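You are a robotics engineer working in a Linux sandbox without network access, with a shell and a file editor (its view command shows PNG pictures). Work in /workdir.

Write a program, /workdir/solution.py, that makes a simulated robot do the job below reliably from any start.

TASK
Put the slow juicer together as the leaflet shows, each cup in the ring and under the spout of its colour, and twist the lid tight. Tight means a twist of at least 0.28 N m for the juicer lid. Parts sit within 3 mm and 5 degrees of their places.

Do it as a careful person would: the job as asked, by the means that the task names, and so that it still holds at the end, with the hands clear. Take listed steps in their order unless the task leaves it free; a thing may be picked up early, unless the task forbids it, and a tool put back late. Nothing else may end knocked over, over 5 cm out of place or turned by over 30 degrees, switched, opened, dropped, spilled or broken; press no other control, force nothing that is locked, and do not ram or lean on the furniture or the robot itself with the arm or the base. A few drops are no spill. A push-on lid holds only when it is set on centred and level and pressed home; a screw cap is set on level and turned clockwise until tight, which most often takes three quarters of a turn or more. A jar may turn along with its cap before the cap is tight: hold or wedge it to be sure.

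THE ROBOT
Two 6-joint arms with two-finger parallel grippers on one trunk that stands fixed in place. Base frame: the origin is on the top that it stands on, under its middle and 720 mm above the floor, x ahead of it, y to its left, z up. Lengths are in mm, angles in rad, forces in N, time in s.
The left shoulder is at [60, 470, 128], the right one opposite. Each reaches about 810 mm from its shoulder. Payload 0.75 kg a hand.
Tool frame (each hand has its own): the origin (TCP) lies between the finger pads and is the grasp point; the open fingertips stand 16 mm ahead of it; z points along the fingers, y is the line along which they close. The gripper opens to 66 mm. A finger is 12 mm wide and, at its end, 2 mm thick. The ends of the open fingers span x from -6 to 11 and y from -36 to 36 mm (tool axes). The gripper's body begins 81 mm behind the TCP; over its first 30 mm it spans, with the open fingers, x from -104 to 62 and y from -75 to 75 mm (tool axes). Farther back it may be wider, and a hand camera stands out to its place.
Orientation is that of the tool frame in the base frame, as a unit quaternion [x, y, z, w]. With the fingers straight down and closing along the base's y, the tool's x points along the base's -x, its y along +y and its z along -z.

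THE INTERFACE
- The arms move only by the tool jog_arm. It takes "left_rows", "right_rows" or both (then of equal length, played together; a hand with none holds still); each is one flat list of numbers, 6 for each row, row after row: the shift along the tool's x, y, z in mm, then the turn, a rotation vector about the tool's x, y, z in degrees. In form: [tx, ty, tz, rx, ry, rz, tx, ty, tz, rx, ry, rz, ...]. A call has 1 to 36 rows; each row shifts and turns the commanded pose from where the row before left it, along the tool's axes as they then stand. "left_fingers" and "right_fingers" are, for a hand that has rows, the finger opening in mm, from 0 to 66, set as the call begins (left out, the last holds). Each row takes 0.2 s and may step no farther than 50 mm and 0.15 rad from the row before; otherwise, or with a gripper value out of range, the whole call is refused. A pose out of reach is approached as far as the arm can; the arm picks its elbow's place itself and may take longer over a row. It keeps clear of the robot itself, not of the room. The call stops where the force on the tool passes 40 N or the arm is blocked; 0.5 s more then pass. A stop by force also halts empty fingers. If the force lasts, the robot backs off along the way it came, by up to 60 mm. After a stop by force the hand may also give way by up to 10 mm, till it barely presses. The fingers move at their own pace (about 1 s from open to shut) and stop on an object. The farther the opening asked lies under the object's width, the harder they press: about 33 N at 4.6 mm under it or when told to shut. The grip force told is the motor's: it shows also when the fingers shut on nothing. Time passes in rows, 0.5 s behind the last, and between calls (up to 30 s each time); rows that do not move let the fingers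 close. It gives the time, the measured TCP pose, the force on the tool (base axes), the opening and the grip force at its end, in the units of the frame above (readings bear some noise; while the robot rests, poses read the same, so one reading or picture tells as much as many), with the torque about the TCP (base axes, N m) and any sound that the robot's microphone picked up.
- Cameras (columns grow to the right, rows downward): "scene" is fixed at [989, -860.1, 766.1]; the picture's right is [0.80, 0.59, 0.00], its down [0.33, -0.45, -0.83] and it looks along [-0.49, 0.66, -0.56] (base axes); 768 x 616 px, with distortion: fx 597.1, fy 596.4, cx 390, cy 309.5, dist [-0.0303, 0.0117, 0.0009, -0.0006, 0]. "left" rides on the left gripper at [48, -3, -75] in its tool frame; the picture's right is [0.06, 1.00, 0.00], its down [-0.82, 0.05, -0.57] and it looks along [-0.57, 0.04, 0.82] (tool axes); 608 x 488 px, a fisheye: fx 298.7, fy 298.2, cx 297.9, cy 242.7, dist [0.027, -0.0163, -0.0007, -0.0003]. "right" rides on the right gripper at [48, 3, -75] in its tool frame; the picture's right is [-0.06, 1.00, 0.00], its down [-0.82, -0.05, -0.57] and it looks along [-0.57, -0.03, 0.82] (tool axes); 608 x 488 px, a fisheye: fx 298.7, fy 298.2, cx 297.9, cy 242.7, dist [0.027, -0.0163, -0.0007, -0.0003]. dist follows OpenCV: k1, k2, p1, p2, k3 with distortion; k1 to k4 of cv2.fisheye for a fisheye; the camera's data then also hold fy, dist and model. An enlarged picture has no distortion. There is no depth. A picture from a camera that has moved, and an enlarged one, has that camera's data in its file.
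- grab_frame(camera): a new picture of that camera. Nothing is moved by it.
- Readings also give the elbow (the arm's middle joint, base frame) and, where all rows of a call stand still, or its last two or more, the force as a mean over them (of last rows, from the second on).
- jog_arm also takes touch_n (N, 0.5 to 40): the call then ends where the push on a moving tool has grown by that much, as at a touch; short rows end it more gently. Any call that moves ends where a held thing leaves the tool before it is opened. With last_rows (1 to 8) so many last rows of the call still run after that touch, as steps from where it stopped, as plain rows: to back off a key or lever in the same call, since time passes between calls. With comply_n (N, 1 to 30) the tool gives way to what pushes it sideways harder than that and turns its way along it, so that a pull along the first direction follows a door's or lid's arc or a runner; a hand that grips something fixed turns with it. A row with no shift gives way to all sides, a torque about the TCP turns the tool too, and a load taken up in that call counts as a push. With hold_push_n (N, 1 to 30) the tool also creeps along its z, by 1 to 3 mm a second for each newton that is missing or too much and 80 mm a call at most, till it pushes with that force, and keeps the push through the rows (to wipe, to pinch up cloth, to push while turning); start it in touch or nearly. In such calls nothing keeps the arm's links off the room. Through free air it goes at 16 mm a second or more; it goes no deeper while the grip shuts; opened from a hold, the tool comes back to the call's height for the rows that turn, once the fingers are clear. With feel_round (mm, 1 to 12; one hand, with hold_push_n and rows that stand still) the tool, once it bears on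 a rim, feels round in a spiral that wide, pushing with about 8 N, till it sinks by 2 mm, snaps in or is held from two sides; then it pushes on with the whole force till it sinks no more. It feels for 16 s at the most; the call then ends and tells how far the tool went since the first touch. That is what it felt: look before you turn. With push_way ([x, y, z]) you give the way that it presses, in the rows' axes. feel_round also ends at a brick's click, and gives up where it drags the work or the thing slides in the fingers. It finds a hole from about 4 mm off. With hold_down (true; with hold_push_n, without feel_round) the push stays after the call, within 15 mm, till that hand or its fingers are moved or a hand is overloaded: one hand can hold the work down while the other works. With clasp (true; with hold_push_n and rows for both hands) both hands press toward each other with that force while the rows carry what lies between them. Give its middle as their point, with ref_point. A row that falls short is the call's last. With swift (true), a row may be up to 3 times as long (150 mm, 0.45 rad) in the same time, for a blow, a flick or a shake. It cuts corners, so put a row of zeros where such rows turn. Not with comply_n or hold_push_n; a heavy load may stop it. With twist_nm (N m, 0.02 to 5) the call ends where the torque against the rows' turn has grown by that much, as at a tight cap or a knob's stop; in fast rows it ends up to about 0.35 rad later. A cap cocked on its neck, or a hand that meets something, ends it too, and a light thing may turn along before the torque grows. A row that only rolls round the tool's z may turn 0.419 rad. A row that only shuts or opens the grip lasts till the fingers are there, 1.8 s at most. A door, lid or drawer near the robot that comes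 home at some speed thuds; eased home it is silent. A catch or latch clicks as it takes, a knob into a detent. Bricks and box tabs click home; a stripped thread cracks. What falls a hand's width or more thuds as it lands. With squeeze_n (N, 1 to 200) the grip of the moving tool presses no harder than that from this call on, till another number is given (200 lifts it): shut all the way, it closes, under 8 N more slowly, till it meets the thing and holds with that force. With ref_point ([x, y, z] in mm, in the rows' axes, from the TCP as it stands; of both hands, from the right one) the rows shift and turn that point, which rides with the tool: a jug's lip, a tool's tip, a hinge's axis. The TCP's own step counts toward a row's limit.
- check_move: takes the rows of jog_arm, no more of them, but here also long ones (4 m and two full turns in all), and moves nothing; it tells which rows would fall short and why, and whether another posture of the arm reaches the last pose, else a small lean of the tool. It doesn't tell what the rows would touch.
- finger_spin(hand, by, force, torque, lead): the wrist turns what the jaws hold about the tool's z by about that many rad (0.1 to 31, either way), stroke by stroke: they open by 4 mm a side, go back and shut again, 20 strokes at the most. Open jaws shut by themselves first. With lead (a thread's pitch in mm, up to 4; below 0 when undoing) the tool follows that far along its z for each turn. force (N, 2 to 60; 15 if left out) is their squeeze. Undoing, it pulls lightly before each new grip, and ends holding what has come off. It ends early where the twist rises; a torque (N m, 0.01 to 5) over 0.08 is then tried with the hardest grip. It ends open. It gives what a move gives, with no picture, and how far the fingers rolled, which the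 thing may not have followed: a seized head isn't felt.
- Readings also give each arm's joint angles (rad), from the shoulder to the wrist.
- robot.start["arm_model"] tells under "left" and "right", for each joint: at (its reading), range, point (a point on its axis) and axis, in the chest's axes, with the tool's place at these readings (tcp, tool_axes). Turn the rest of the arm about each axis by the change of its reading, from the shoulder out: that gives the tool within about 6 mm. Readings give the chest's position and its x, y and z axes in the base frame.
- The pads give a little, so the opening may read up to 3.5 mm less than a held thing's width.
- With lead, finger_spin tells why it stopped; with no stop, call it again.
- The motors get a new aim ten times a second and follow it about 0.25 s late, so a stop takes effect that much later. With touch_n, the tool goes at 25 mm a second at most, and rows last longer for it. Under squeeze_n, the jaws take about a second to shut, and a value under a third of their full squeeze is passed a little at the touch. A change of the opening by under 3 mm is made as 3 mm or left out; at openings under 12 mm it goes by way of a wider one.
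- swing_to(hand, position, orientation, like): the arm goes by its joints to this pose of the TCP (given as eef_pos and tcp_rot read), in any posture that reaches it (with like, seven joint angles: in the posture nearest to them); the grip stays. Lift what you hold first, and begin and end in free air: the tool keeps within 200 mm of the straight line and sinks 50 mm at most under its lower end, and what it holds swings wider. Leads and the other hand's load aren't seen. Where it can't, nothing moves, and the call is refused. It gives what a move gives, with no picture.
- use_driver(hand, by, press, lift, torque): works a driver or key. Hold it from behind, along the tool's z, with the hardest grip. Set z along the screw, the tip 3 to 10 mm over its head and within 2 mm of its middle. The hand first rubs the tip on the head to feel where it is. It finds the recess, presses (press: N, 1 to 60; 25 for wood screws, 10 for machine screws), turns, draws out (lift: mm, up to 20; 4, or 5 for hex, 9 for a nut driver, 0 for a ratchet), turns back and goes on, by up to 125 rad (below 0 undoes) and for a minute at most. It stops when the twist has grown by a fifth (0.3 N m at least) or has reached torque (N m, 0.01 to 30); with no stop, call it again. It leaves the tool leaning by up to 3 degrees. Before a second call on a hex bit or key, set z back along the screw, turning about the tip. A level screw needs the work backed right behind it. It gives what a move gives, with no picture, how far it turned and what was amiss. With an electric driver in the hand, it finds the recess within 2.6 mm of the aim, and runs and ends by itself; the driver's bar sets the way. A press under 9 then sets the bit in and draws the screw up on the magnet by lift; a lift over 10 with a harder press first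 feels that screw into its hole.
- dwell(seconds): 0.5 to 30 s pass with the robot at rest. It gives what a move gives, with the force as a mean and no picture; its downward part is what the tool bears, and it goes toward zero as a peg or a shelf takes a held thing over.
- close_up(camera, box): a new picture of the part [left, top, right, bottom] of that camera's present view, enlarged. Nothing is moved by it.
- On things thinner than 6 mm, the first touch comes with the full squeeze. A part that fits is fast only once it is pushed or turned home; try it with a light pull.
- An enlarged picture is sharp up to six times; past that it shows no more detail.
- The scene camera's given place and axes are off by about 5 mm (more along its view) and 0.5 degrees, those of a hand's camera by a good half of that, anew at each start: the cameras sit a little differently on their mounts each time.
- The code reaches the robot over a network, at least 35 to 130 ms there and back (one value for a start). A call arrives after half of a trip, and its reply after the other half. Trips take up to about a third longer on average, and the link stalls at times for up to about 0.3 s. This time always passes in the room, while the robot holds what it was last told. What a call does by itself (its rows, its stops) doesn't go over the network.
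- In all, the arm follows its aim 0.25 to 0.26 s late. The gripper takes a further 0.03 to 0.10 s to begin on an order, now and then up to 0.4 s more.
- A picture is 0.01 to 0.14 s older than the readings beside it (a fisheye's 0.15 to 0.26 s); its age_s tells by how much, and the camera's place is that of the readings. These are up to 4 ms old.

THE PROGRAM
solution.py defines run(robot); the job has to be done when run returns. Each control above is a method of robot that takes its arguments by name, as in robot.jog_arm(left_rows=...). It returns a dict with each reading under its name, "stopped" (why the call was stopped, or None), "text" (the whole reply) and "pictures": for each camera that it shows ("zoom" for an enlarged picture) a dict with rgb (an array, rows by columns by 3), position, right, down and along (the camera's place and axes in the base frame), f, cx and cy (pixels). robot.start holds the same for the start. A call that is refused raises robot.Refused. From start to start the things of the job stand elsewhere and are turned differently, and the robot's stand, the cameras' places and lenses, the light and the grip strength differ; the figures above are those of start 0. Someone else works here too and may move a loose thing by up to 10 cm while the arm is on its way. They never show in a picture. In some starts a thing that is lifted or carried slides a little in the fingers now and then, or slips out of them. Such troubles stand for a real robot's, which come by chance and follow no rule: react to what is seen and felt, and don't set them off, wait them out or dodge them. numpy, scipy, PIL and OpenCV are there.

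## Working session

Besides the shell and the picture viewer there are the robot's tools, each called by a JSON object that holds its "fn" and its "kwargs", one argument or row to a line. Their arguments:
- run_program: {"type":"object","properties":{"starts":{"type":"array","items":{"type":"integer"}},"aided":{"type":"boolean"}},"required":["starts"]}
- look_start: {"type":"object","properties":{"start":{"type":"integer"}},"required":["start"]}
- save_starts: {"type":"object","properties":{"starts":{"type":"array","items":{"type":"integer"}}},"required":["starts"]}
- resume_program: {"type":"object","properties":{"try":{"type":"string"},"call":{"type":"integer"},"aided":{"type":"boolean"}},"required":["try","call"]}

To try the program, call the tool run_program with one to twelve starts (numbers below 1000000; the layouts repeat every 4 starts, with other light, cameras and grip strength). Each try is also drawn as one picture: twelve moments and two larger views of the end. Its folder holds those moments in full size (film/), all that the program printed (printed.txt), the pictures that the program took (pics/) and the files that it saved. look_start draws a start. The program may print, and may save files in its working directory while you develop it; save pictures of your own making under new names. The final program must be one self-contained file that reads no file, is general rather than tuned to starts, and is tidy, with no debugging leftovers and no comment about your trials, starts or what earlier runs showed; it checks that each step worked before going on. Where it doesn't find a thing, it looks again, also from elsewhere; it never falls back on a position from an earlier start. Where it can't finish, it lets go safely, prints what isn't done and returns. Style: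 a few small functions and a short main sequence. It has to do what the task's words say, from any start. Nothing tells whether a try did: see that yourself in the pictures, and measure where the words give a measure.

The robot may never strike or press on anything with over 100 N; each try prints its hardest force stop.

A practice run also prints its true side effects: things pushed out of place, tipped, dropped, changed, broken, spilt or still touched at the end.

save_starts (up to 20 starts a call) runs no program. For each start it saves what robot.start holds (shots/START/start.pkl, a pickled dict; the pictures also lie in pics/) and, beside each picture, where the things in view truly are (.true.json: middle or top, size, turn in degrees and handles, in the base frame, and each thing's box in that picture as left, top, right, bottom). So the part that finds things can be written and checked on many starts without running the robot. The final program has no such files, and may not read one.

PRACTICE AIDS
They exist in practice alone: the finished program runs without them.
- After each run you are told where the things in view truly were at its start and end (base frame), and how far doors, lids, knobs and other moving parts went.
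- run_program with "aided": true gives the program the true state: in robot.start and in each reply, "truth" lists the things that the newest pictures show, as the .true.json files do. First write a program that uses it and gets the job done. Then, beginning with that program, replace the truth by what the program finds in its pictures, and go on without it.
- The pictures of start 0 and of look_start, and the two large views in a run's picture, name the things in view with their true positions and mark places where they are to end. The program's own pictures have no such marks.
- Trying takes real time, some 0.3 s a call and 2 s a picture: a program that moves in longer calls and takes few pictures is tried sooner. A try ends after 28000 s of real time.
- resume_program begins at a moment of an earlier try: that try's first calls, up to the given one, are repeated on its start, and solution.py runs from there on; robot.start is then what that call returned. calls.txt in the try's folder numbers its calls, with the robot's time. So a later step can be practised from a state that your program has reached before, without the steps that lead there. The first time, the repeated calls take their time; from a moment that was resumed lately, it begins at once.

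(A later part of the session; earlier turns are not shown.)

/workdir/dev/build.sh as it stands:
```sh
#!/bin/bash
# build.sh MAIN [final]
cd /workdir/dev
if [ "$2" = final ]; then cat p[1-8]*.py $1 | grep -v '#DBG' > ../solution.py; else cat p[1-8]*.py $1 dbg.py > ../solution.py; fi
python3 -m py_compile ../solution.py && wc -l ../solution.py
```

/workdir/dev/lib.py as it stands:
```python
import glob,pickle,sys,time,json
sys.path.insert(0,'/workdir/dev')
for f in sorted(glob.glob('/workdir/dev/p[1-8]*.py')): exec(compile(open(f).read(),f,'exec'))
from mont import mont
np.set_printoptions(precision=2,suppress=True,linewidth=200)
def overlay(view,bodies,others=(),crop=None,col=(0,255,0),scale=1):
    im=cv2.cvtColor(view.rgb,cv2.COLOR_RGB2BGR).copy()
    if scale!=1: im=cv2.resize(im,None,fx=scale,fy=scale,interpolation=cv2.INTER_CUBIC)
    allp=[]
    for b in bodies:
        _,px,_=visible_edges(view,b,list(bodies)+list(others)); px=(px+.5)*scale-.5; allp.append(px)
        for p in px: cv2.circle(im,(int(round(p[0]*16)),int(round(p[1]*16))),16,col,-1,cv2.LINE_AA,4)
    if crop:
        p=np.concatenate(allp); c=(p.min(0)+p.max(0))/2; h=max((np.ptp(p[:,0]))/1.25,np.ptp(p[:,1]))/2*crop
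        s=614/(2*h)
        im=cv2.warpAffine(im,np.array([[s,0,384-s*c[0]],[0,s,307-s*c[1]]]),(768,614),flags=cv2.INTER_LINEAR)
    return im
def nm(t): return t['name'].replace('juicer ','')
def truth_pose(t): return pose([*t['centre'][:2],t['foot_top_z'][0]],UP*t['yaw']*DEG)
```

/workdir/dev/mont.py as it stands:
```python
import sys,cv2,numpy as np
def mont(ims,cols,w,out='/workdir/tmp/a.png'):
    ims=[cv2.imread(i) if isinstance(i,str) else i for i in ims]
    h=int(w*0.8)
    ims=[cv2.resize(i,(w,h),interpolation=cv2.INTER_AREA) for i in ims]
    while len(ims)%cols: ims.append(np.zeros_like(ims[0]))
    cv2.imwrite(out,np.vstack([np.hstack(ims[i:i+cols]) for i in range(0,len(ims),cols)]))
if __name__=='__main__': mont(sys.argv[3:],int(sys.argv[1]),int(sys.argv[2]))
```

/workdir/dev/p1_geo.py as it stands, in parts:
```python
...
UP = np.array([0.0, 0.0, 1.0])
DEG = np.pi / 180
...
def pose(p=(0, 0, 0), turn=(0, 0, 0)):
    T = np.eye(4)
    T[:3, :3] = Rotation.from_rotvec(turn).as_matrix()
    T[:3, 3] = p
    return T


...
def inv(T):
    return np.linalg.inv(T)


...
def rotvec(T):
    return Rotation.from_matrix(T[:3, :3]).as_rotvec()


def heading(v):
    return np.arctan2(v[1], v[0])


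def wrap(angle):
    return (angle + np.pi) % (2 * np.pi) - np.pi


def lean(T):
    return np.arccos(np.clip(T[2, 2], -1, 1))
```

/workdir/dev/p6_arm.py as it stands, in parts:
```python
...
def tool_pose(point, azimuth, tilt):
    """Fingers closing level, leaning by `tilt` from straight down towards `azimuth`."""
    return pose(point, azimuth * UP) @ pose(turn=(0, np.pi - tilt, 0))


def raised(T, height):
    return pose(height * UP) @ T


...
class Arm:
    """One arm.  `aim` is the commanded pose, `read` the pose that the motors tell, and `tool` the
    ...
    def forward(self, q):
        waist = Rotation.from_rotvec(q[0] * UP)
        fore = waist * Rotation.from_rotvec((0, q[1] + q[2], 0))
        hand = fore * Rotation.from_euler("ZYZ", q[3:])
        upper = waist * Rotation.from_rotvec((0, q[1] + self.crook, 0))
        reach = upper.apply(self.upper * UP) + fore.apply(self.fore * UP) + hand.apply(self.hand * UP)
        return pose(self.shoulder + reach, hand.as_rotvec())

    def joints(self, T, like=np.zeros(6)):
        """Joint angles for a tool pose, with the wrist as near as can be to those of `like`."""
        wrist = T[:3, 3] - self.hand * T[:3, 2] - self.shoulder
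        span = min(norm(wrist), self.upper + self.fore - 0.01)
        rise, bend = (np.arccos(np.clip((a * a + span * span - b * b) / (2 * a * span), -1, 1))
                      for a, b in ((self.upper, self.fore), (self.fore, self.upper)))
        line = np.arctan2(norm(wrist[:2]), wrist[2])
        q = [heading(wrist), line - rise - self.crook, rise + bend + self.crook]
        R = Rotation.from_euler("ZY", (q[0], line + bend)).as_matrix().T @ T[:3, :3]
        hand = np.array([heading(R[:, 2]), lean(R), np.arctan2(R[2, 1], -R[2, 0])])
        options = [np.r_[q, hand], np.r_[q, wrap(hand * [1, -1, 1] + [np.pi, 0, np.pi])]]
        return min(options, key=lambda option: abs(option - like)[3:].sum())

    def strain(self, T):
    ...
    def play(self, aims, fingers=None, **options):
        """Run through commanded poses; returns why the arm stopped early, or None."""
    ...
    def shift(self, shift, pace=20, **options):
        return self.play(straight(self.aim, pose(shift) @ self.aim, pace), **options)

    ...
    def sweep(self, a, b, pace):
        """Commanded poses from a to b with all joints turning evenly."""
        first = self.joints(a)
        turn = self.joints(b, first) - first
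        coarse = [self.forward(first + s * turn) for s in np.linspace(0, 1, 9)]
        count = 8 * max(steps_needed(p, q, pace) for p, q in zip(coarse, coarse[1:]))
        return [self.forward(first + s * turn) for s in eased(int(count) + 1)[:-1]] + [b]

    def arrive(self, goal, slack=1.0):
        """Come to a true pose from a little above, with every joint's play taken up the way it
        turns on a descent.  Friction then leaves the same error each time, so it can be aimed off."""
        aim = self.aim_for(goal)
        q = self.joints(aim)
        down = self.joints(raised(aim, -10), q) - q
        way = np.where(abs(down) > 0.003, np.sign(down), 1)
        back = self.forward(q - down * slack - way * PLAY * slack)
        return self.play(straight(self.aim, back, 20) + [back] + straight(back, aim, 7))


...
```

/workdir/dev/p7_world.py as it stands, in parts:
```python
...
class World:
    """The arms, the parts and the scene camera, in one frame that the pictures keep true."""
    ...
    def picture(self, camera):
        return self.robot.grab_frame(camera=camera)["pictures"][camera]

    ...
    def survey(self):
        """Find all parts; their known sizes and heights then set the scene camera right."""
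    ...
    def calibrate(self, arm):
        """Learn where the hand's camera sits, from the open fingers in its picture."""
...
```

View /workdir/tmp/a.png

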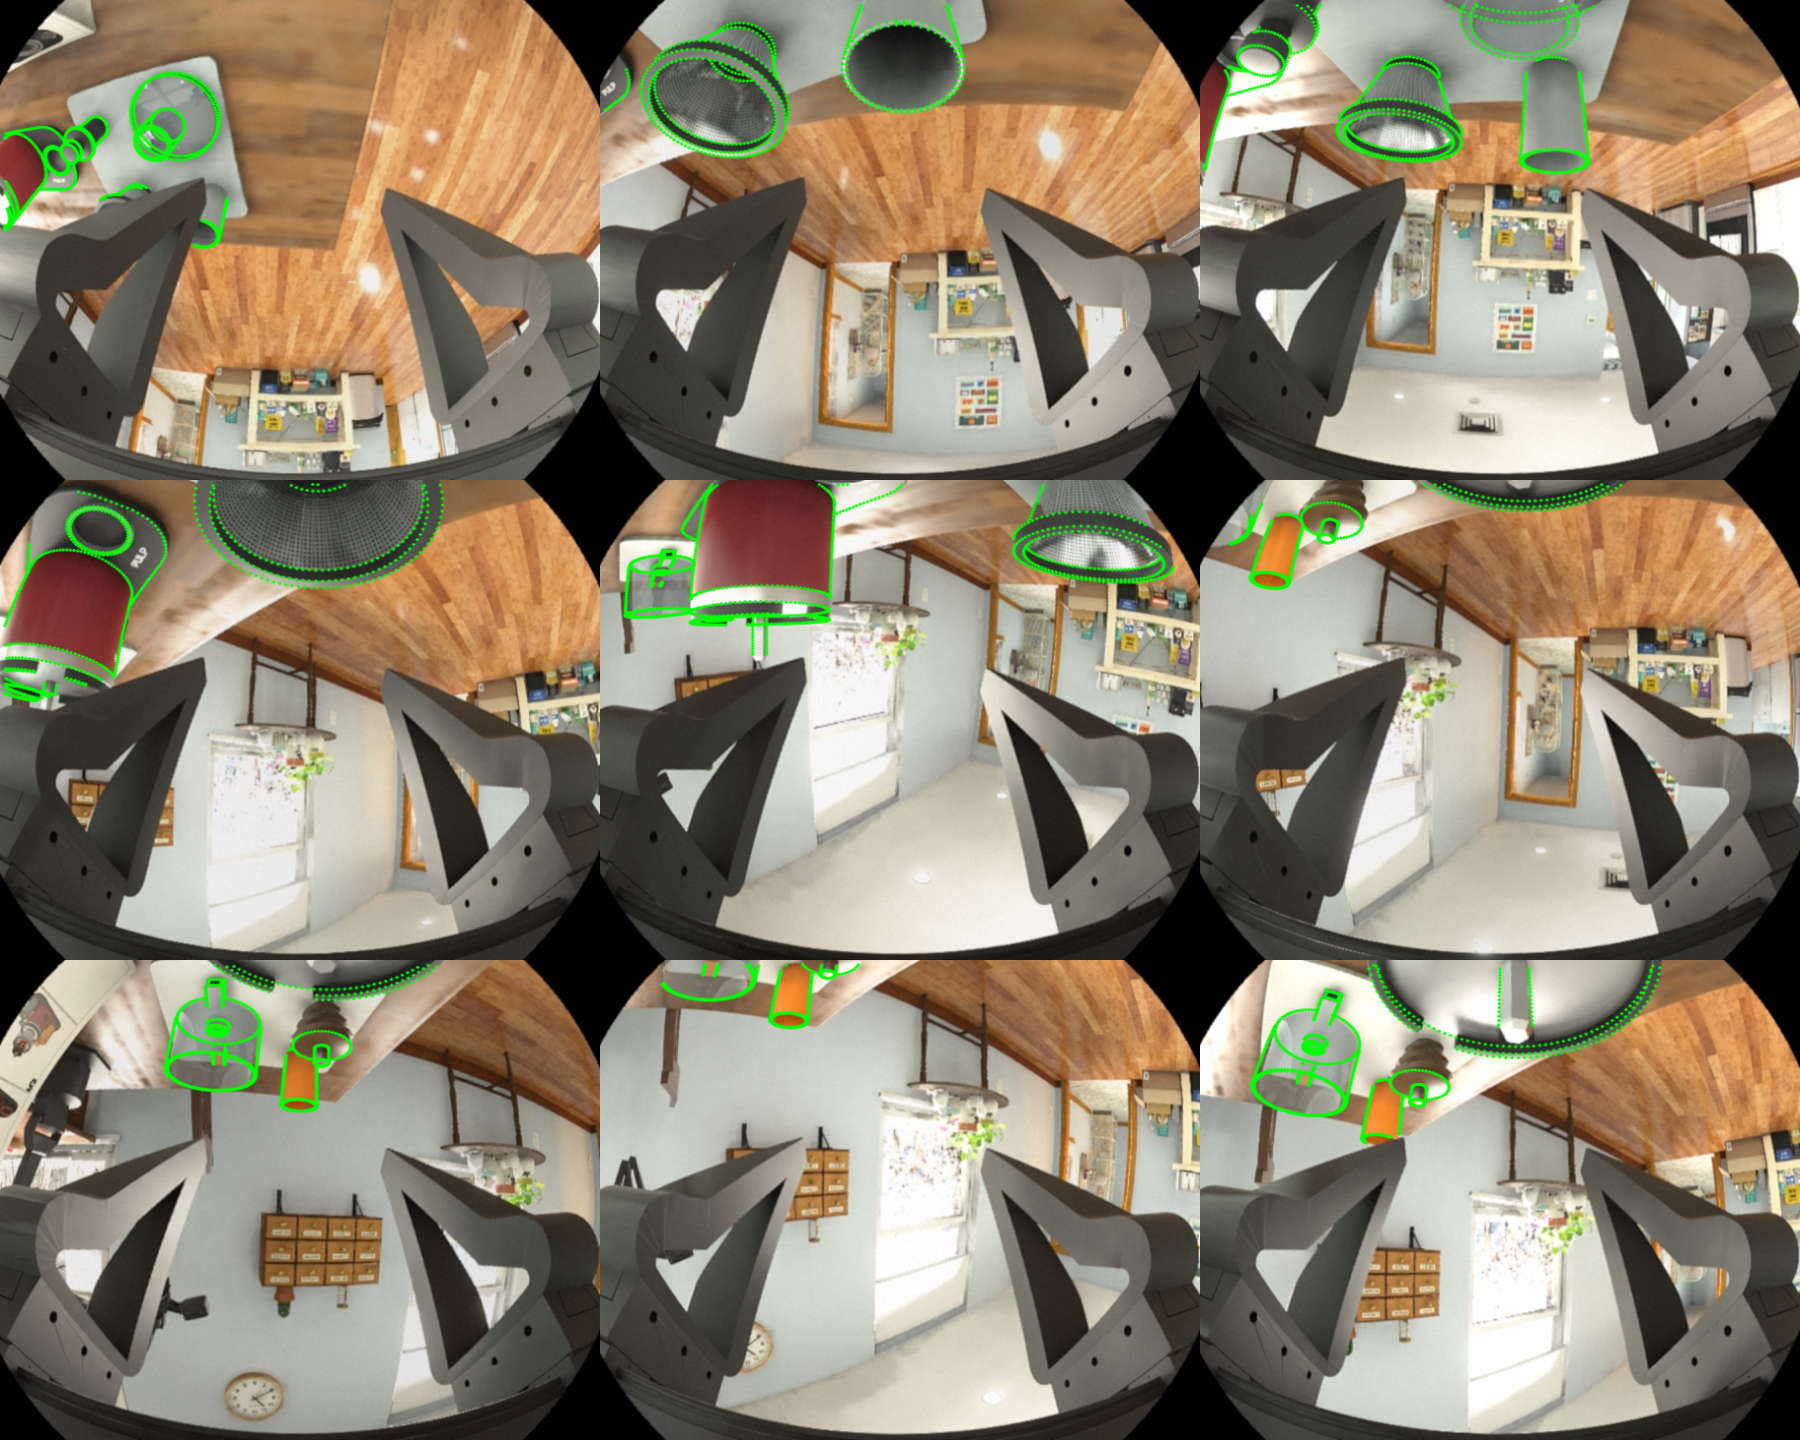

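```bash
cd /workdir; cat > tmp/j.py <<'E'
exec(open('/workdir/dev/lib.py').read())
rec=pickle.load(open(f'runs/008_start4/rec.pkl','rb'))
class R: start=rec[0][2]
import copy
R.start=pickle.load(open('shots/4/start.pkl','rb'))
arm=Arm(R,'left')
data,parts,cams,sceneT=pickle.load(open('runs/008_start4/data.pkl','rb'))
np.set_printoptions(precision=1)
prev=None
for i,(tag,side,p,read,aim,force,torque) in enumerate(data[:27]):
    qa,qr=arm.joints(aim),arm.joints(read)
    print(f'{tag:22s}','q',qr*1e3,'lag',(qa-qr)*1e3,'F',force,torque*10)
print(rec[20][2]['text'])
E
python3 tmp/j.py
```

```text
park                   q [  12.2 -414.5 1651.4  -13.5 1732.5    0.8] lag [-12.2  -5.7   5.3  13.5  -1.9  -0.8] F [ 3.5 -1.2  2.6] [ 0.2 -0.7  1.1]
pulp cup               q [-233.5  118.3 1700.3   -9.7  712.7    7.2] lag [ -4.4   6.2   5.    9.7 -11.8  -7.2] F [0.7 0.4 1.9] [ 0.5  0.6 -0.5]
lid                    q [ -698.9  -254.7  2259.3   959.3   644.1 -1347.4] lag [ -1.7  -5.7   9.   14.9  -8.6 -15.1] F [ 3.  -2.6  1.1] [0.6 0.4 0.1]
strainer               q [-369.7  278.6 1565.8 -540.3  647.8  781.3] lag [  4.6   8.6 -13.1  -9.8  -1.7  12. ] F [-5.3  1.9 -0.1] [0.3 0.9 0.1]
pusher                 q [-705.4  -46.6 2283.6  -22.4 -304.4   27.9] lag [ -1.4  -9.4   6.5  22.4  -9.8 -27.9] F [ 3.3 -3.3 -0.4] [ 0.8  0.4 -0.1]
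motor270,55,30         q [-1067.6   670.1   711.5   642.1  1037.9  -788.5] lag [  0.6  -5.5   3.7   3.1 -10.  -16.3] F [-4.2  9.  -2.9] [ 0.  -0.2 -0.7]
motor270,55,-30        q [-760.9  675.1  707.3 -627.  1033.3  788.9] lag [  5.9 -10.5   7.8 -18.1  -5.4  15.9] F [ 1.3 -1.9  0.9] [0.3 0.5 0.1]
motor330,65,0          q [-909.8  475.4  973.     4.5  587.2    3.7] lag [ -1.2 -27.3  10.5  -4.5 -11.6  -3.7] F [ 6.3 -6.7  2.7] [ 0.9  0.2 -0.3]
motor230,45,0          q [-911.5  616.3  851.1   10.9  893.9   -7.9] lag [  0.5   1.6  -8.4 -10.9   1.8   7.9] F [-4.6  6.8 -3.4] [-0.9 -0.6  0.1]
arrive1[0, 0, 0]       q [-918.   645.7  812.5    3.   916.8   -9.9] lag [  7.5 -26.2  21.6 -13.8 -19.2  17.6] F [ 5.5 -7.5  1.7] [0.  1.  0.3]
arrive1[0, 0, 0]       q [-909.4  623.5  848.3   -6.9  889.8   11.3] lag [  6.  -31.5  15.2  -7.7 -12.8   7. ] F [ 6.7 -9.   1.5] [0.4 0.8 0.3]
arrive1[0, 0, 0]       q [-912.4  615.6  847.     4.7  892.8   -7.9] lag [  7.4 -29.2  10.8 -11.9  -9.9  14.6] F [ 6.7 -9.3  1.2] [0.3 0.7 0.6]
arrive1[2, 0, 0]       q [-907.6  622.6  811.4   -2.8  917.5    6. ] lag [  7.  -27.2  30.3 -12.1 -26.7  12.5] F [ 4.  -5.3  2. ] [ 0.3  0.8 -0.1]
arrive1[2, -2, 0]      q [-909.   640.   824.6   -5.6  899.4    5.4] lag [  5.7 -34.2  22.   -6.9 -19.2   7.8] F [ 6.6 -9.2  2.4] [0.2 1.1 0.6]
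arrive1[0, 0, 0]       q [-910.8  620.2  837.    -1.7  899.7   -0.4] lag [  5.5 -36.   26.4  -5.  -22.6   8.2] F [ 5.7 -8.3  2.5] [0.6 1.  0.4]
down0                  q [-911.2  611.5  884.5    1.   860.4    0.2] lag [  5.9 -32.7  21.7  -8.  -20.6   7.8] F [ 5.7 -8.6  2.1] [0.3 1.1 0.4]
down1                  q [-910.5  607.2  921.7   -1.3  824.2    2.8] lag [  5.1 -31.8  23.5  -5.9 -20.2   5.7] F [ 5.6 -7.3  1.7] [0.  1.1 0.7]
down2                  q [-910.8  607.2  956.2    1.3  790.7    1.4] lag [  5.5 -33.2  25.1  -8.8 -21.1   7.4] F [ 6.7 -8.5  1.4] [0.4 1.1 0.2]
arrive0.6[0, 0, 0]     q [-911.5  615.4  830.9   -3.8  894.9    0.4] lag [  6.  -20.4  18.2  -5.7 -15.3   7.1] F [ 3.3 -6.3  1.9] [0.3 1.1 0.4]
arrive0.6[0, 0, 0]     q [-911.7  619.6  841.     2.2  896.2    2.3] lag [  6.7 -21.8  19.   -7.7 -15.4   4.8] F [ 3.8 -5.6  1.7] [-0.2  0.9  0.2]
arrive0.6[0, 0, 0]     q [-912.7  619.   834.2    2.   904.4   -3.4] lag [  8.4 -22.9  27.5  -9.8 -24.1   8.2] F [ 3.4 -4.9  3.1] [ 0.2  1.  -0.1]
arrive0.6[2, 0, 0]     q [-904.5  619.3  835.6   -3.9  895.9    5.6] lag [  4.9 -17.8  23.1  -8.8 -19.5   6.7] F [ 3.4 -3.4  1.5] [0.7 0.7 0.1]
arrive0.6[2, -2, 0]    q [-911.   633.8  828.3   -0.3  895.9    0.9] lag [  5.6 -18.7  11.2  -8.9  -8.5   6.4] F [ 3.  -2.7  0.5] [-0.4  1.   0.3]
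arrive0.6[0, 0, 0]     q [-913.3  631.8  824.8   -0.5  911.8   -3.3] lag [  8.  -32.3  28.2  -8.5 -24.2   9.7] F [ 6.  -8.5  1.9] [0.3 0.8 0.3]
down0                  q [-911.6  629.7  870.6   -0.3  874.1   -0.5] lag [  6.2 -35.4  24.9  -8.9 -23.8   7.4] F [ 6.5 -8.3  2.3] [0.3 1.1 0.2]
down1                  q [-911.4  624.9  910.3   -0.5  839.2   -0.3] lag [  6.  -33.7  24.   -9.  -24.5   7.6] F [ 7.  -8.   1.3] [0.3 0.7 0.5]
down2                  q [-911.6  622.4  946.8    0.3  802.9    0.1] lag [  6.2 -32.5  23.2 -10.2 -22.5   7.7] F [ 5.4 -9.   0.8] [0.5 1.  0.6]
taken
```

```bash
cd /workdir; python3 - <<'E'
import re
s=open('dev/p6_arm.py').read()
s=s.replace('''    def joints(self, T, like=np.zeros(6)):
        """Joint angles for a tool pose, with the wrist as near as can be to those of `like`."""''','''    def joints(self, T):
        """Joint angles for a tool pose; the wrist always bends the same way, so it never flips."""''')
s=s.replace('''        hand = np.array([heading(R[:, 2]), lean(R), np.arctan2(R[2, 1], -R[2, 0])])
        options = [np.r_[q, hand], np.r_[q, wrap(hand * [1, -1, 1] + [np.pi, 0, np.pi])]]
        return min(options, key=lambda option: abs(option - like)[3:].sum())
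''','''        return np.r_[q, heading(R[:, 2]), lean(R), np.arctan2(R[2, 1], -R[2, 0])]
''')
s=s.replace("self.joints(b, first)","self.joints(b)").replace("self.joints(raised(aim, -10), q)","self.joints(raised(aim, -10))")
open('dev/p6_arm.py','w').write(s)
E
cat > dev/x2.py <<'E'
def run(robot):
    w=World(robot)
    for arm in w.arms:
        arm.play(arm.sweep(arm.aim,tool_pose(arm.shoulder+[250,0,200],0,10*DEG),30)); w.calibrate(arm)
    w.survey()
    data=[]
    M=w.parts['motor'].T[:3,3]
    rng=np.random.default_rng(0)
    for arm in w.arms:
        park=arm.aim
        def snap(tag,pic=False):
            p=w.picture(arm.side) if pic else None
            data.append((tag,arm.side,p,arm.read.copy(),arm.aim.copy(),arm.force,arm.torque,arm.joints(arm.read),arm.joints(arm.aim)))
        p=M+np.array([0,np.sign(arm.shoulder[1])*170,190])
        G=tool_pose(p,heading(p-arm.shoulder)-np.sign(arm.shoulder[1])*20*DEG,40*DEG)
        arm.play(arm.sweep(arm.aim,raised(G,60),30)); arm.play(arm.sweep(arm.aim,G,20)); snap('G',True)
        q=arm.joints(G); way=np.array([1,-1,1,1,-1,1])
        for k,a in enumerate([*range(4,60,4),*range(60,-60,-4),*range(-60,41,4)]):
            arm.play([arm.forward(q+way*a*1e-3)]); snap('tri',k%6==0)
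        for k in range(6):
            arm.play(arm.sweep(arm.aim,arm.forward(q+rng.normal(0,0.04,6)),20))
            n=np.arange(1,37); amp=0.045*(1-n/36)*np.sin(n*np.pi/(2 if k<3 else 3))
            arm.play(arm.sweep(arm.aim,G,20)); arm.play([arm.forward(q+way*a) for a in amp]); snap('dither',True)
        for k in range(6):
            arm.play(arm.sweep(arm.aim,arm.forward(q+rng.normal(0,0.04,6)),20))
            n=10 if k<3 else 20
            back=arm.forward(q-way*0.07)
            arm.play(arm.sweep(arm.aim,back,20)+[back]*2+[arm.forward(q-way*0.07*(1-s)**1.5) for s in np.arange(1,n+1)/n]); snap('slow',True)
        arm.shift(60*UP); arm.play(arm.sweep(arm.aim,park,30))
    pickle.dump((data,{n:p.T for n,p in w.parts.items()},[a.camera for a in w.arms],w.scene.T),open('data.pkl','wb'))
E
dev/build.sh x2.py
```

```text
798 ../solution.py
```

{"fn": "run_program", "kwargs": {
  "starts": [4,5]
}}

```text
start 4: the program ran to its end; ended at 343 s after 271 calls; force stops 0; side effects: none; picture: runs/009_start4/film.png
truly, at the start (base frame, mm): juicer motor middle [470.0, -50.0, 87.0], turned 89.0 degrees; juice cup middle [537.0, -410.0, 56.0], turned 90.0 degrees; pulp cup middle [548.0, 354.0, 56.0], turned 99.0 degrees; juicer drum middle [399.0, -340.0, 51.0], turned 90.0 degrees; juicer strainer middle [561.0, 214.0, 46.0], turned 99.0 degrees; juicer auger middle [537.0, -280.0, 51.0], turned 90.0 degrees; juicer pusher middle [416.0, 168.0, 50.0], turned 99.0 degrees; juicer lid middle [407.0, 308.0, 51.0], turned 99.0 degrees; grey draining board middle [477.0, 264.0, 4.0], turned 99.0 degrees; juicer leaflet middle [187.0, -25.0, 133.0], turned 95.0 degrees; white draining board middle [459.0, -340.0, 4.0], turned 90.0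 degrees
truly, at the end (base frame, mm): juicer motor middle [470.0, -50.0, 87.0], turned 89.0 degrees; juice cup middle [537.0, -410.0, 56.0], turned 90.0 degrees; pulp cup middle [548.0, 354.0, 56.0], turned 99.0 degrees; juicer drum middle [399.0, -340.0, 51.0], turned 90.0 degrees; juicer strainer middle [561.0, 214.0, 46.0], turned 99.0 degrees; juicer auger middle [537.0, -280.0, 51.0], turned 90.0 degrees; juicer pusher middle [416.0, 168.0, 50.0], turned 99.0 degrees; juicer lid middle [407.0, 308.0, 51.0], turned 99.0 degrees; white draining board middle [459.0, -340.0, 4.0], turned 90.0 degrees; grey draining board middle [477.0, 264.0, 4.0], turned 99.0 degrees

start 5: the program ran to its end; ended at 347 s after 271 calls; force stops 0; side effects: none; picture: runs/009_start5/film.png
truly, at the start (base frame, mm): juicer motor middle [469.0, -45.0, 87.0], turned 86.0 degrees; juice cup middle [572.0, -418.0, 56.0], turned 97.0 degrees; pulp cup middle [537.0, 378.0, 56.0], turned 90.0 degrees; juicer drum middle [426.0, -366.0, 51.0], turned 97.0 degrees; juicer strainer middle [528.0, 238.0, 46.0], turned 90.0 degrees; juicer auger middle [556.0, -289.0, 51.0], turned 97.0 degrees; juicer pusher middle [378.0, 214.0, 50.0], turned 90.0 degrees; juicer lid middle [390.0, 354.0, 51.0], turned 90.0 degrees; juicer leaflet middle [173.0, -33.0, 133.0], turned 92.0 degrees; grey draining board middle [453.0, 300.0, 4.0], turned 90.0 degrees; white draining board middle [486.0, -358.0, 4.0], turned 97.0 degrees
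truly, at the end (base frame, mm): juicer motor middle [469.0, -45.0, 87.0], turned 86.0 degrees; juice cup middle [572.0, -418.0, 56.0], turned 97.0 degrees; pulp cup middle [537.0, 378.0, 56.0], turned 90.0 degrees; juicer drum middle [426.0, -366.0, 51.0], turned 97.0 degrees; juicer strainer middle [528.0, 238.0, 46.0], turned 90.0 degrees; juicer auger middle [556.0, -289.0, 51.0], turned 97.0 degrees; juicer pusher middle [378.0, 214.0, 50.0], turned 90.0 degrees; juicer lid middle [390.0, 354.0, 51.0], turned 90.0 degrees; white draining board middle [486.0, -358.0, 4.0], turned 97.0 degrees; grey draining board middle [453.0, 300.0, 4.0], turned 90.0 degrees
```

```bash
cd /workdir; cat > tmp/plot.py <<'E'
import numpy as np,cv2
def plot(series,w=380,h=280,title=''):
    im=np.full((h,w,3),255,np.uint8); X=np.concatenate([s[0] for s in series]);Y=np.concatenate([s[1] for s in series])
    x0,x1,y0,y1=X.min(),X.max()+1e-9,Y.min(),Y.max()+1e-9
    cols=[(200,0,0),(0,0,220),(0,150,0),(0,150,200),(150,0,150),(0,0,0)]
    for (x,y,*m),c in zip(series,cols*5):
        p=np.c_[(np.array(x)-x0)/(x1-x0)*(w-20)+10,h-10-(np.array(y)-y0)/(y1-y0)*(h-40)].astype(np.int32)
        if not m: cv2.polylines(im,[p],False,c,1,cv2.LINE_AA)
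        for q in p: cv2.circle(im,tuple(int(v) for v in q),2,c,-1)
    cv2.putText(im,f'{title} x[{x0:.1f},{x1:.1f}] y[{y0:.1f},{y1:.1f}]',(3,14),0,0.42,(0,0,0),1,cv2.LINE_AA); cv2.rectangle(im,(0,0),(w-1,h-1),(150,150,150))
    return im
def grid(ims,c,f='/workdir/tmp/a.png'):
    while len(ims)%c: ims.append(ims[0]*0+255)
    cv2.imwrite(f,np.vstack([np.hstack(ims[i:i+c]) for i in range(0,len(ims),c)]))
E
cp tmp/plot.py dev/plot.py; cat > tmp/j.py <<'E'
exec(open('/workdir/dev/lib.py').read())
from plot import *
np.set_printoptions(precision=1)
ims=[]
for s in (4,5):
  data,parts,cams,sceneT=pickle.load(open(f'runs/009_start{s}/data.pkl','rb'))
  for side in ('left','right'):
    D=[d for d in data if d[1]==side]; q0=D[0][8]
    T=[d for d in D if d[0]=='tri']
    A=np.array([d[8]-q0 for d in T])*1e3; R=np.array([d[7]-q0 for d in T])*1e3
    ims+=[plot([(A[:,j],A[:,j]-R[:,j])],300,230,f'j{j+1}') for j in range(6)]
    for d in D:
        if d[0] in('dither','slow'): print(s,side,d[0],(d[8]-d[7])*1e3,d[3][:3,3]-d[4][:3,3])
grid(ims,6)
E
python3 tmp/j.py
```

```text
4 left dither [ 0.2 -7.2  1.9 -8.2 -5.9  4.9] [ 0.1  0.6 -4.1]
4 left dither [  0.4  -5.   -1.2 -13.9  -7.8   5.8] [-0.6  1.7 -4.7]
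4 left dither [  1.2  -5.2   0.9 -13.7  -7.8   3.9] [-0.5  1.1 -3.9]
4 left dither [-1.5 -5.2 -3.6  0.2 -7.1 -5.3] [-1.1  1.2 -4.9]
4 left dither [ 0.7 -3.7 -6.6  2.7 -6.2 -0.1] [-2.5  0.4 -5.1]
4 left dither [-2.9 -5.6 -3.5  2.3 -7.  -8.9] [-0.7  1.5 -5. ]
4 left slow [  1.9 -16.1   1.5   3.4  -3.5  -0.5] [-0.5 -1.7 -8.2]
4 left slow [  3.2 -18.1   5.7   0.3  -7.1   4.6] [-0.5 -2.3 -8.1]
4 left slow [  4.7 -16.5   5.1  -5.5  -6.2  13.9] [-0.7 -2.2 -7.7]
4 left slow [  2.8 -16.8   2.3  -3.9  -3.6  -0.4] [-0.2 -1.4 -8.6]
4 left slow [  1.3 -19.6   1.2   6.3  -1.5   0.9] [ 0.  -1.9 -9.8]
4 left slow [  1.2 -19.6   5.8  -3.4  -5.5   5.8] [ 0.8 -1.2 -8.9]
4 right dither [-5.7 -8.6 -5.  21.7 -3.  -7.7] [-1.9 -0.4 -7.5]
4 right dither [-2.2 -6.  -7.9 19.5  0.9 -3. ] [-1.2 -1.9 -7. ]
4 right dither [-3.6 -6.3 -6.4 18.   2.2 -5.2] [-1.  -1.  -6.3]
4 right dither [ -5.2  -6.3  -6.   29.2   0.7 -19.6] [-1.2 -1.6 -6.9]
4 right dither [ -2.4  -6.3  -3.   29.3  -4.2 -11.6] [-0.7 -2.5 -6.2]
4 right dither [ 0.4 -7.5 -4.3 23.  -5.  -9.8] [-0.6 -3.  -7. ]
4 right slow [  3.8 -20.3   6.   26.1 -10.3  -3.3] [ 2.3 -3.5 -9.6]
4 right slow [  1.6 -18.1   3.9  29.5  -8.6 -11.9] [ 1.6 -3.2 -9.4]
4 right slow [  3.6 -18.2   2.9  25.   -7.6  -2.1] [ 1.9 -3.6 -9.5]
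4 right slow [  2.1 -19.2   6.   28.5  -9.3 -15.8] [ 2.1 -3.1 -9.1]
4 right slow [  4.4 -17.    1.1  22.2  -6.7  -3.1] [ 1.7 -3.8 -9.4]
4 right slow [  0.4 -17.6   4.5  32.9 -10.6 -18.5] [ 1.2 -3.1 -9.3]
5 left dither [ -2.5  -4.6   2.7   4.9 -10.   -1.8] [-0.4  0.4 -2.1]
5 left dither [-1.9 -8.5  1.5  8.1 -5.  -1.9] [ 0.  -0.4 -4. ]
5 left dither [  1.2 -11.6   4.9  -2.4  -8.1   3.8] [-0.2 -0.9 -5.2]
5 left dither [ -0.4 -10.1   0.4   3.6 -10.6   0.1] [-1.3 -0.2 -6.1]
5 left dither [ -2.1 -11.7   0.2   5.3  -4.1   1.3] [ 0.3  0.  -6.3]
5 left dither [ -1.9 -12.9  -2.2   9.3  -5.9  -4.4] [-0.7 -0.2 -7.9]
5 left slow [  3.7 -23.1   7.3   9.4  -8.7  -4.9] [-0.9 -3.9 -9.8]
5 left slow [  1.8 -20.2   3.7  13.1  -7.9  -5.5] [-1.1 -3.  -9.4]
5 left slow [  3.1 -22.4   5.6   6.6  -6.   -7.7] [ -0.4  -3.2 -10. ]
5 left slow [  0.4 -20.1   1.   14.4  -3.8  -6. ] [ -0.5  -2.4 -10. ]
5 left slow [  0.2 -21.2   0.3  14.4  -5.9  -6. ] [ -0.9  -2.2 -11.1]
5 left slow [  0.2 -23.7   8.8   9.5 -11.8  -2.9] [ 0.1 -2.5 -9.8]
5 right dither [ -2.5 -12.4  -1.2   3.4  -2.6   1.7] [-0.6  0.8 -7. ]
5 right dither [ -3.  -10.6   2.2  17.3  -5.  -14. ] [ 0.  -0.3 -5.7]
5 right dither [ 0.6 -9.4 -2.2  7.9 -3.3  0.8] [-0.1 -1.2 -6.2]
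5 right dither [-1.  -8.9 -4.1 15.4 -3.9 -5.1] [-0.8 -1.6 -7.2]
5 right dither [ -2.5 -12.5  -0.9  13.8   1.2  -9.2] [ 0.5 -0.3 -7.1]
5 right dither [ -2.4 -14.4   2.3  15.   -4.9  -7.6] [ 0.3 -0.2 -7.4]
5 right slow [  1.  -20.9   3.2  10.8   4.6  -7.3] [ 3.2 -0.8 -9.1]
5 right slow [  7.4 -26.   12.1   8.   -9.1   5.6] [ 4.5 -2.3 -9.2]
5 right slow [  5.5 -25.5  13.8  17.5 -11.4  -3.6] [ 4.3 -2.5 -9. ]
5 right slow [  4.  -22.8  10.5  15.9  -6.4  -2. ] [ 3.9 -2.  -8.4]
5 right slow [  6.1 -25.4  10.1  12.7  -8.9   0.8] [ 3.9 -2.5 -9.9]
5 right slow [  5.1 -25.1  12.1  18.6  -9.9  -1.3] [ 4.1 -2.6 -9.4]
```

View /workdir/tmp/a.png

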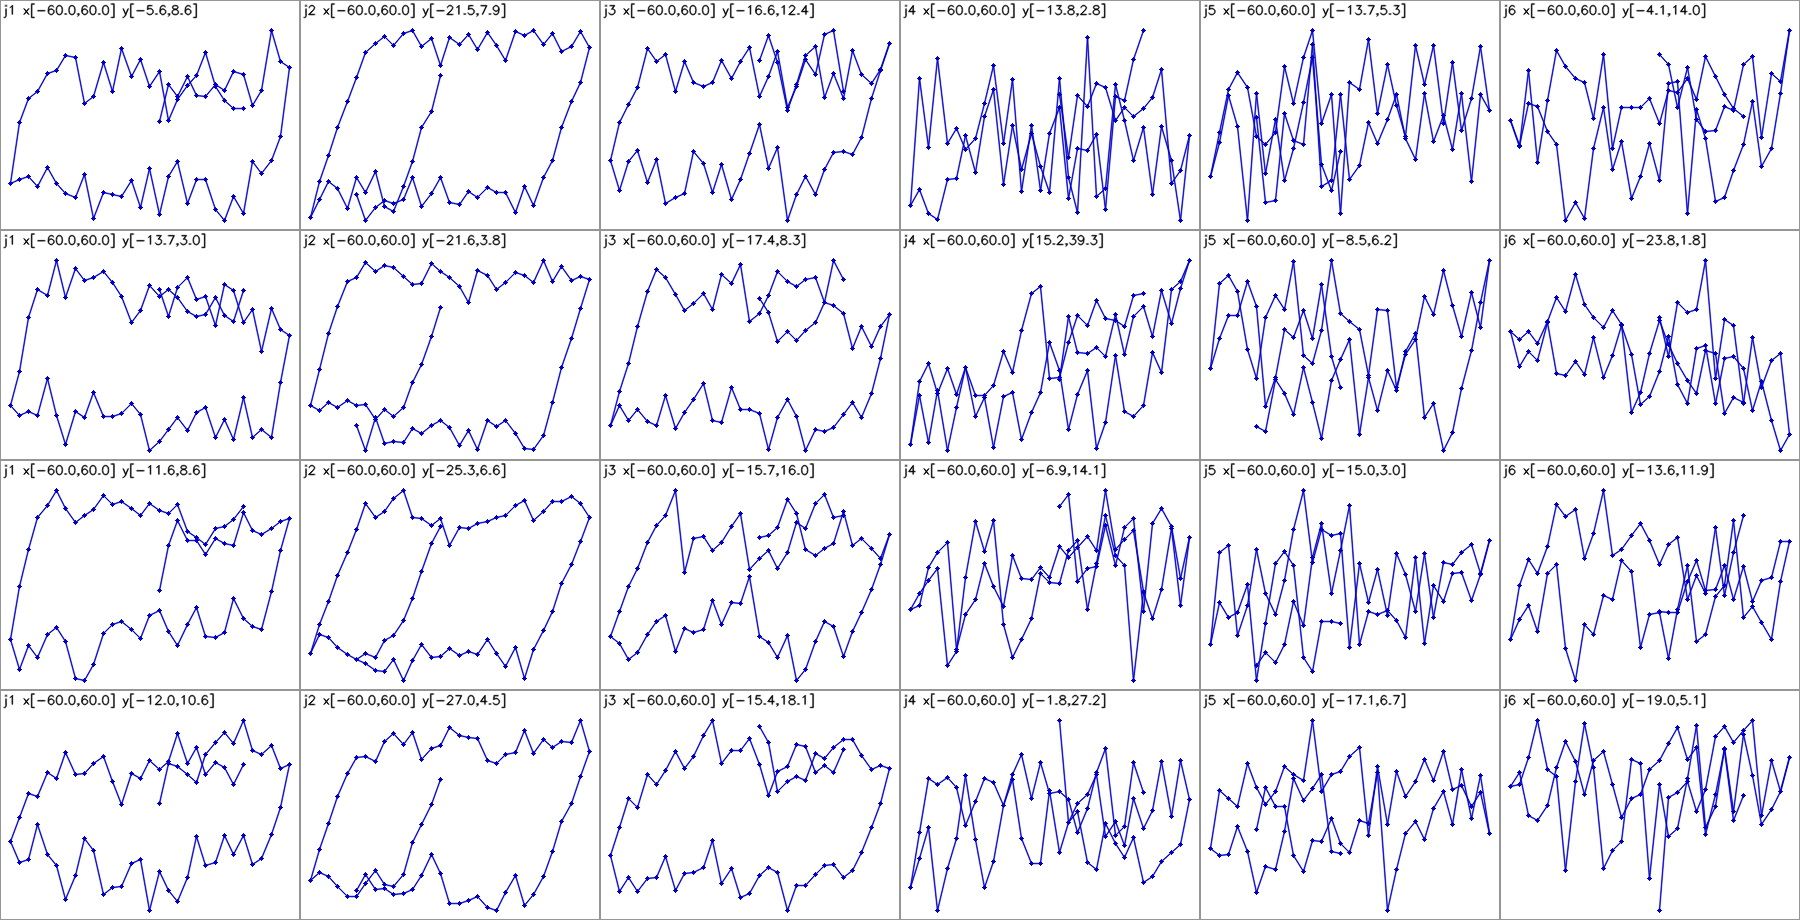

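```bash
cd /workdir; cat > tmp/j.py <<'E'
exec(open('/workdir/dev/lib.py').read())
from plot import *
np.set_printoptions(precision=1)
ims=[]
for s in (4,5):
  data,parts,cams,sceneT=pickle.load(open(f'runs/009_start{s}/data.pkl','rb'))
  rec=pickle.load(open(f'runs/009_start{s}/rec.pkl','rb'))
  class R: start=pickle.load(open(f'shots/{s}/start.pkl','rb'))
  for side in ('left','right'):
    arm=Arm(R,side)
    print(np.array(R.start['arm_model'][side]['axis']).tolist()) if s==4 else 0
    J={tuple(o[side+'_eef_pos'])+tuple(np.round(pose(turn=Rotation.from_quat(o[side+'_tcp_rot']).as_rotvec())[0,:3],6)):np.delete(o[side+'_joint angles'],2) for k,a,o in rec if k=='jog_arm'}
    D=[d for d in data if d[1]==side]; q0=D[0][8]
    T=[d for d in D if d[0]=='tri']
    jr=np.array([J[tuple(d[3][:3,3])+tuple(np.round(d[3][0,:3],6))] for d in T])
    sg=np.sign(np.array([np.corrcoef(jr[:,j],[d[8][j] for d in T])[0,1] for j in range(6)])); print(sg)
    jr=jr*sg
    A=np.array([d[8]-q0 for d in T])*1e3; Rr=(jr-q0)*1e3
    ims+=[plot([(A[:,j],A[:,j]-Rr[:,j])],300,230,f'j{j+1}') for j in range(6)]
    E=np.array([inv(arm.forward(q))@d[3] for q,d in zip(jr,T)])
    print('pose read - fk(joints): mean',E[:,:3,3].mean(0),'sd',E[:,:3,3].std(0)*10,'/10 rot',np.mean([rotvec(e) for e in E],0)*1e3,np.std([rotvec(e) for e in E],0)*1e3)
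grid(ims,6)
E
python3 tmp/j.py
```

```text
[[0.0, 0.0, -1.0], [0.567, 0.8237, 0.0], [0.0, 0.0, 0.0], [0.567, 0.8237, 0.0], [-0.8173, 0.5626, -0.1245], [0.567, 0.8237, -0.0001], [0.0168, -0.0114, 0.9998]]
[-1.  1.  1. -1.  1. -1.]
pose read - fk(joints): mean [ 0.1 -0.1  0.2] sd [3.9 3.2 3.2] /10 rot [ 0.  -0.6 -0.7] [1.2 1.2 1.4]
[[0.0, 0.0, 1.0], [0.4763, 0.8793, 0.0], [0.0, 0.0, 0.0], [0.4763, 0.8793, 0.0], [0.8764, -0.4747, 0.0816], [0.4765, 0.8792, -0.003], [-0.0276, 0.0116, -0.9996]]
[1. 1. 1. 1. 1. 1.]
pose read - fk(joints): mean [0.  0.1 0. ] sd [3.1 2.9 3. ] /10 rot [-0.1 -0.7  0.7] [1.1 1.1 1.4]
[-1.  1.  1. -1.  1. -1.]
pose read - fk(joints): mean [-0.1  0.1  0.1] sd [3.  3.6 3.2] /10 rot [ 0.1 -1.  -0.8] [1.2 1.2 1.2]
[1. 1. 1. 1. 1. 1.]
pose read - fk(joints): mean [ 30.6  33.7 -69. ] sd [15.8 17.3  4.5] /10 rot [ 0.  -0.8  0.9] [0.9 1.1 1.2]
```

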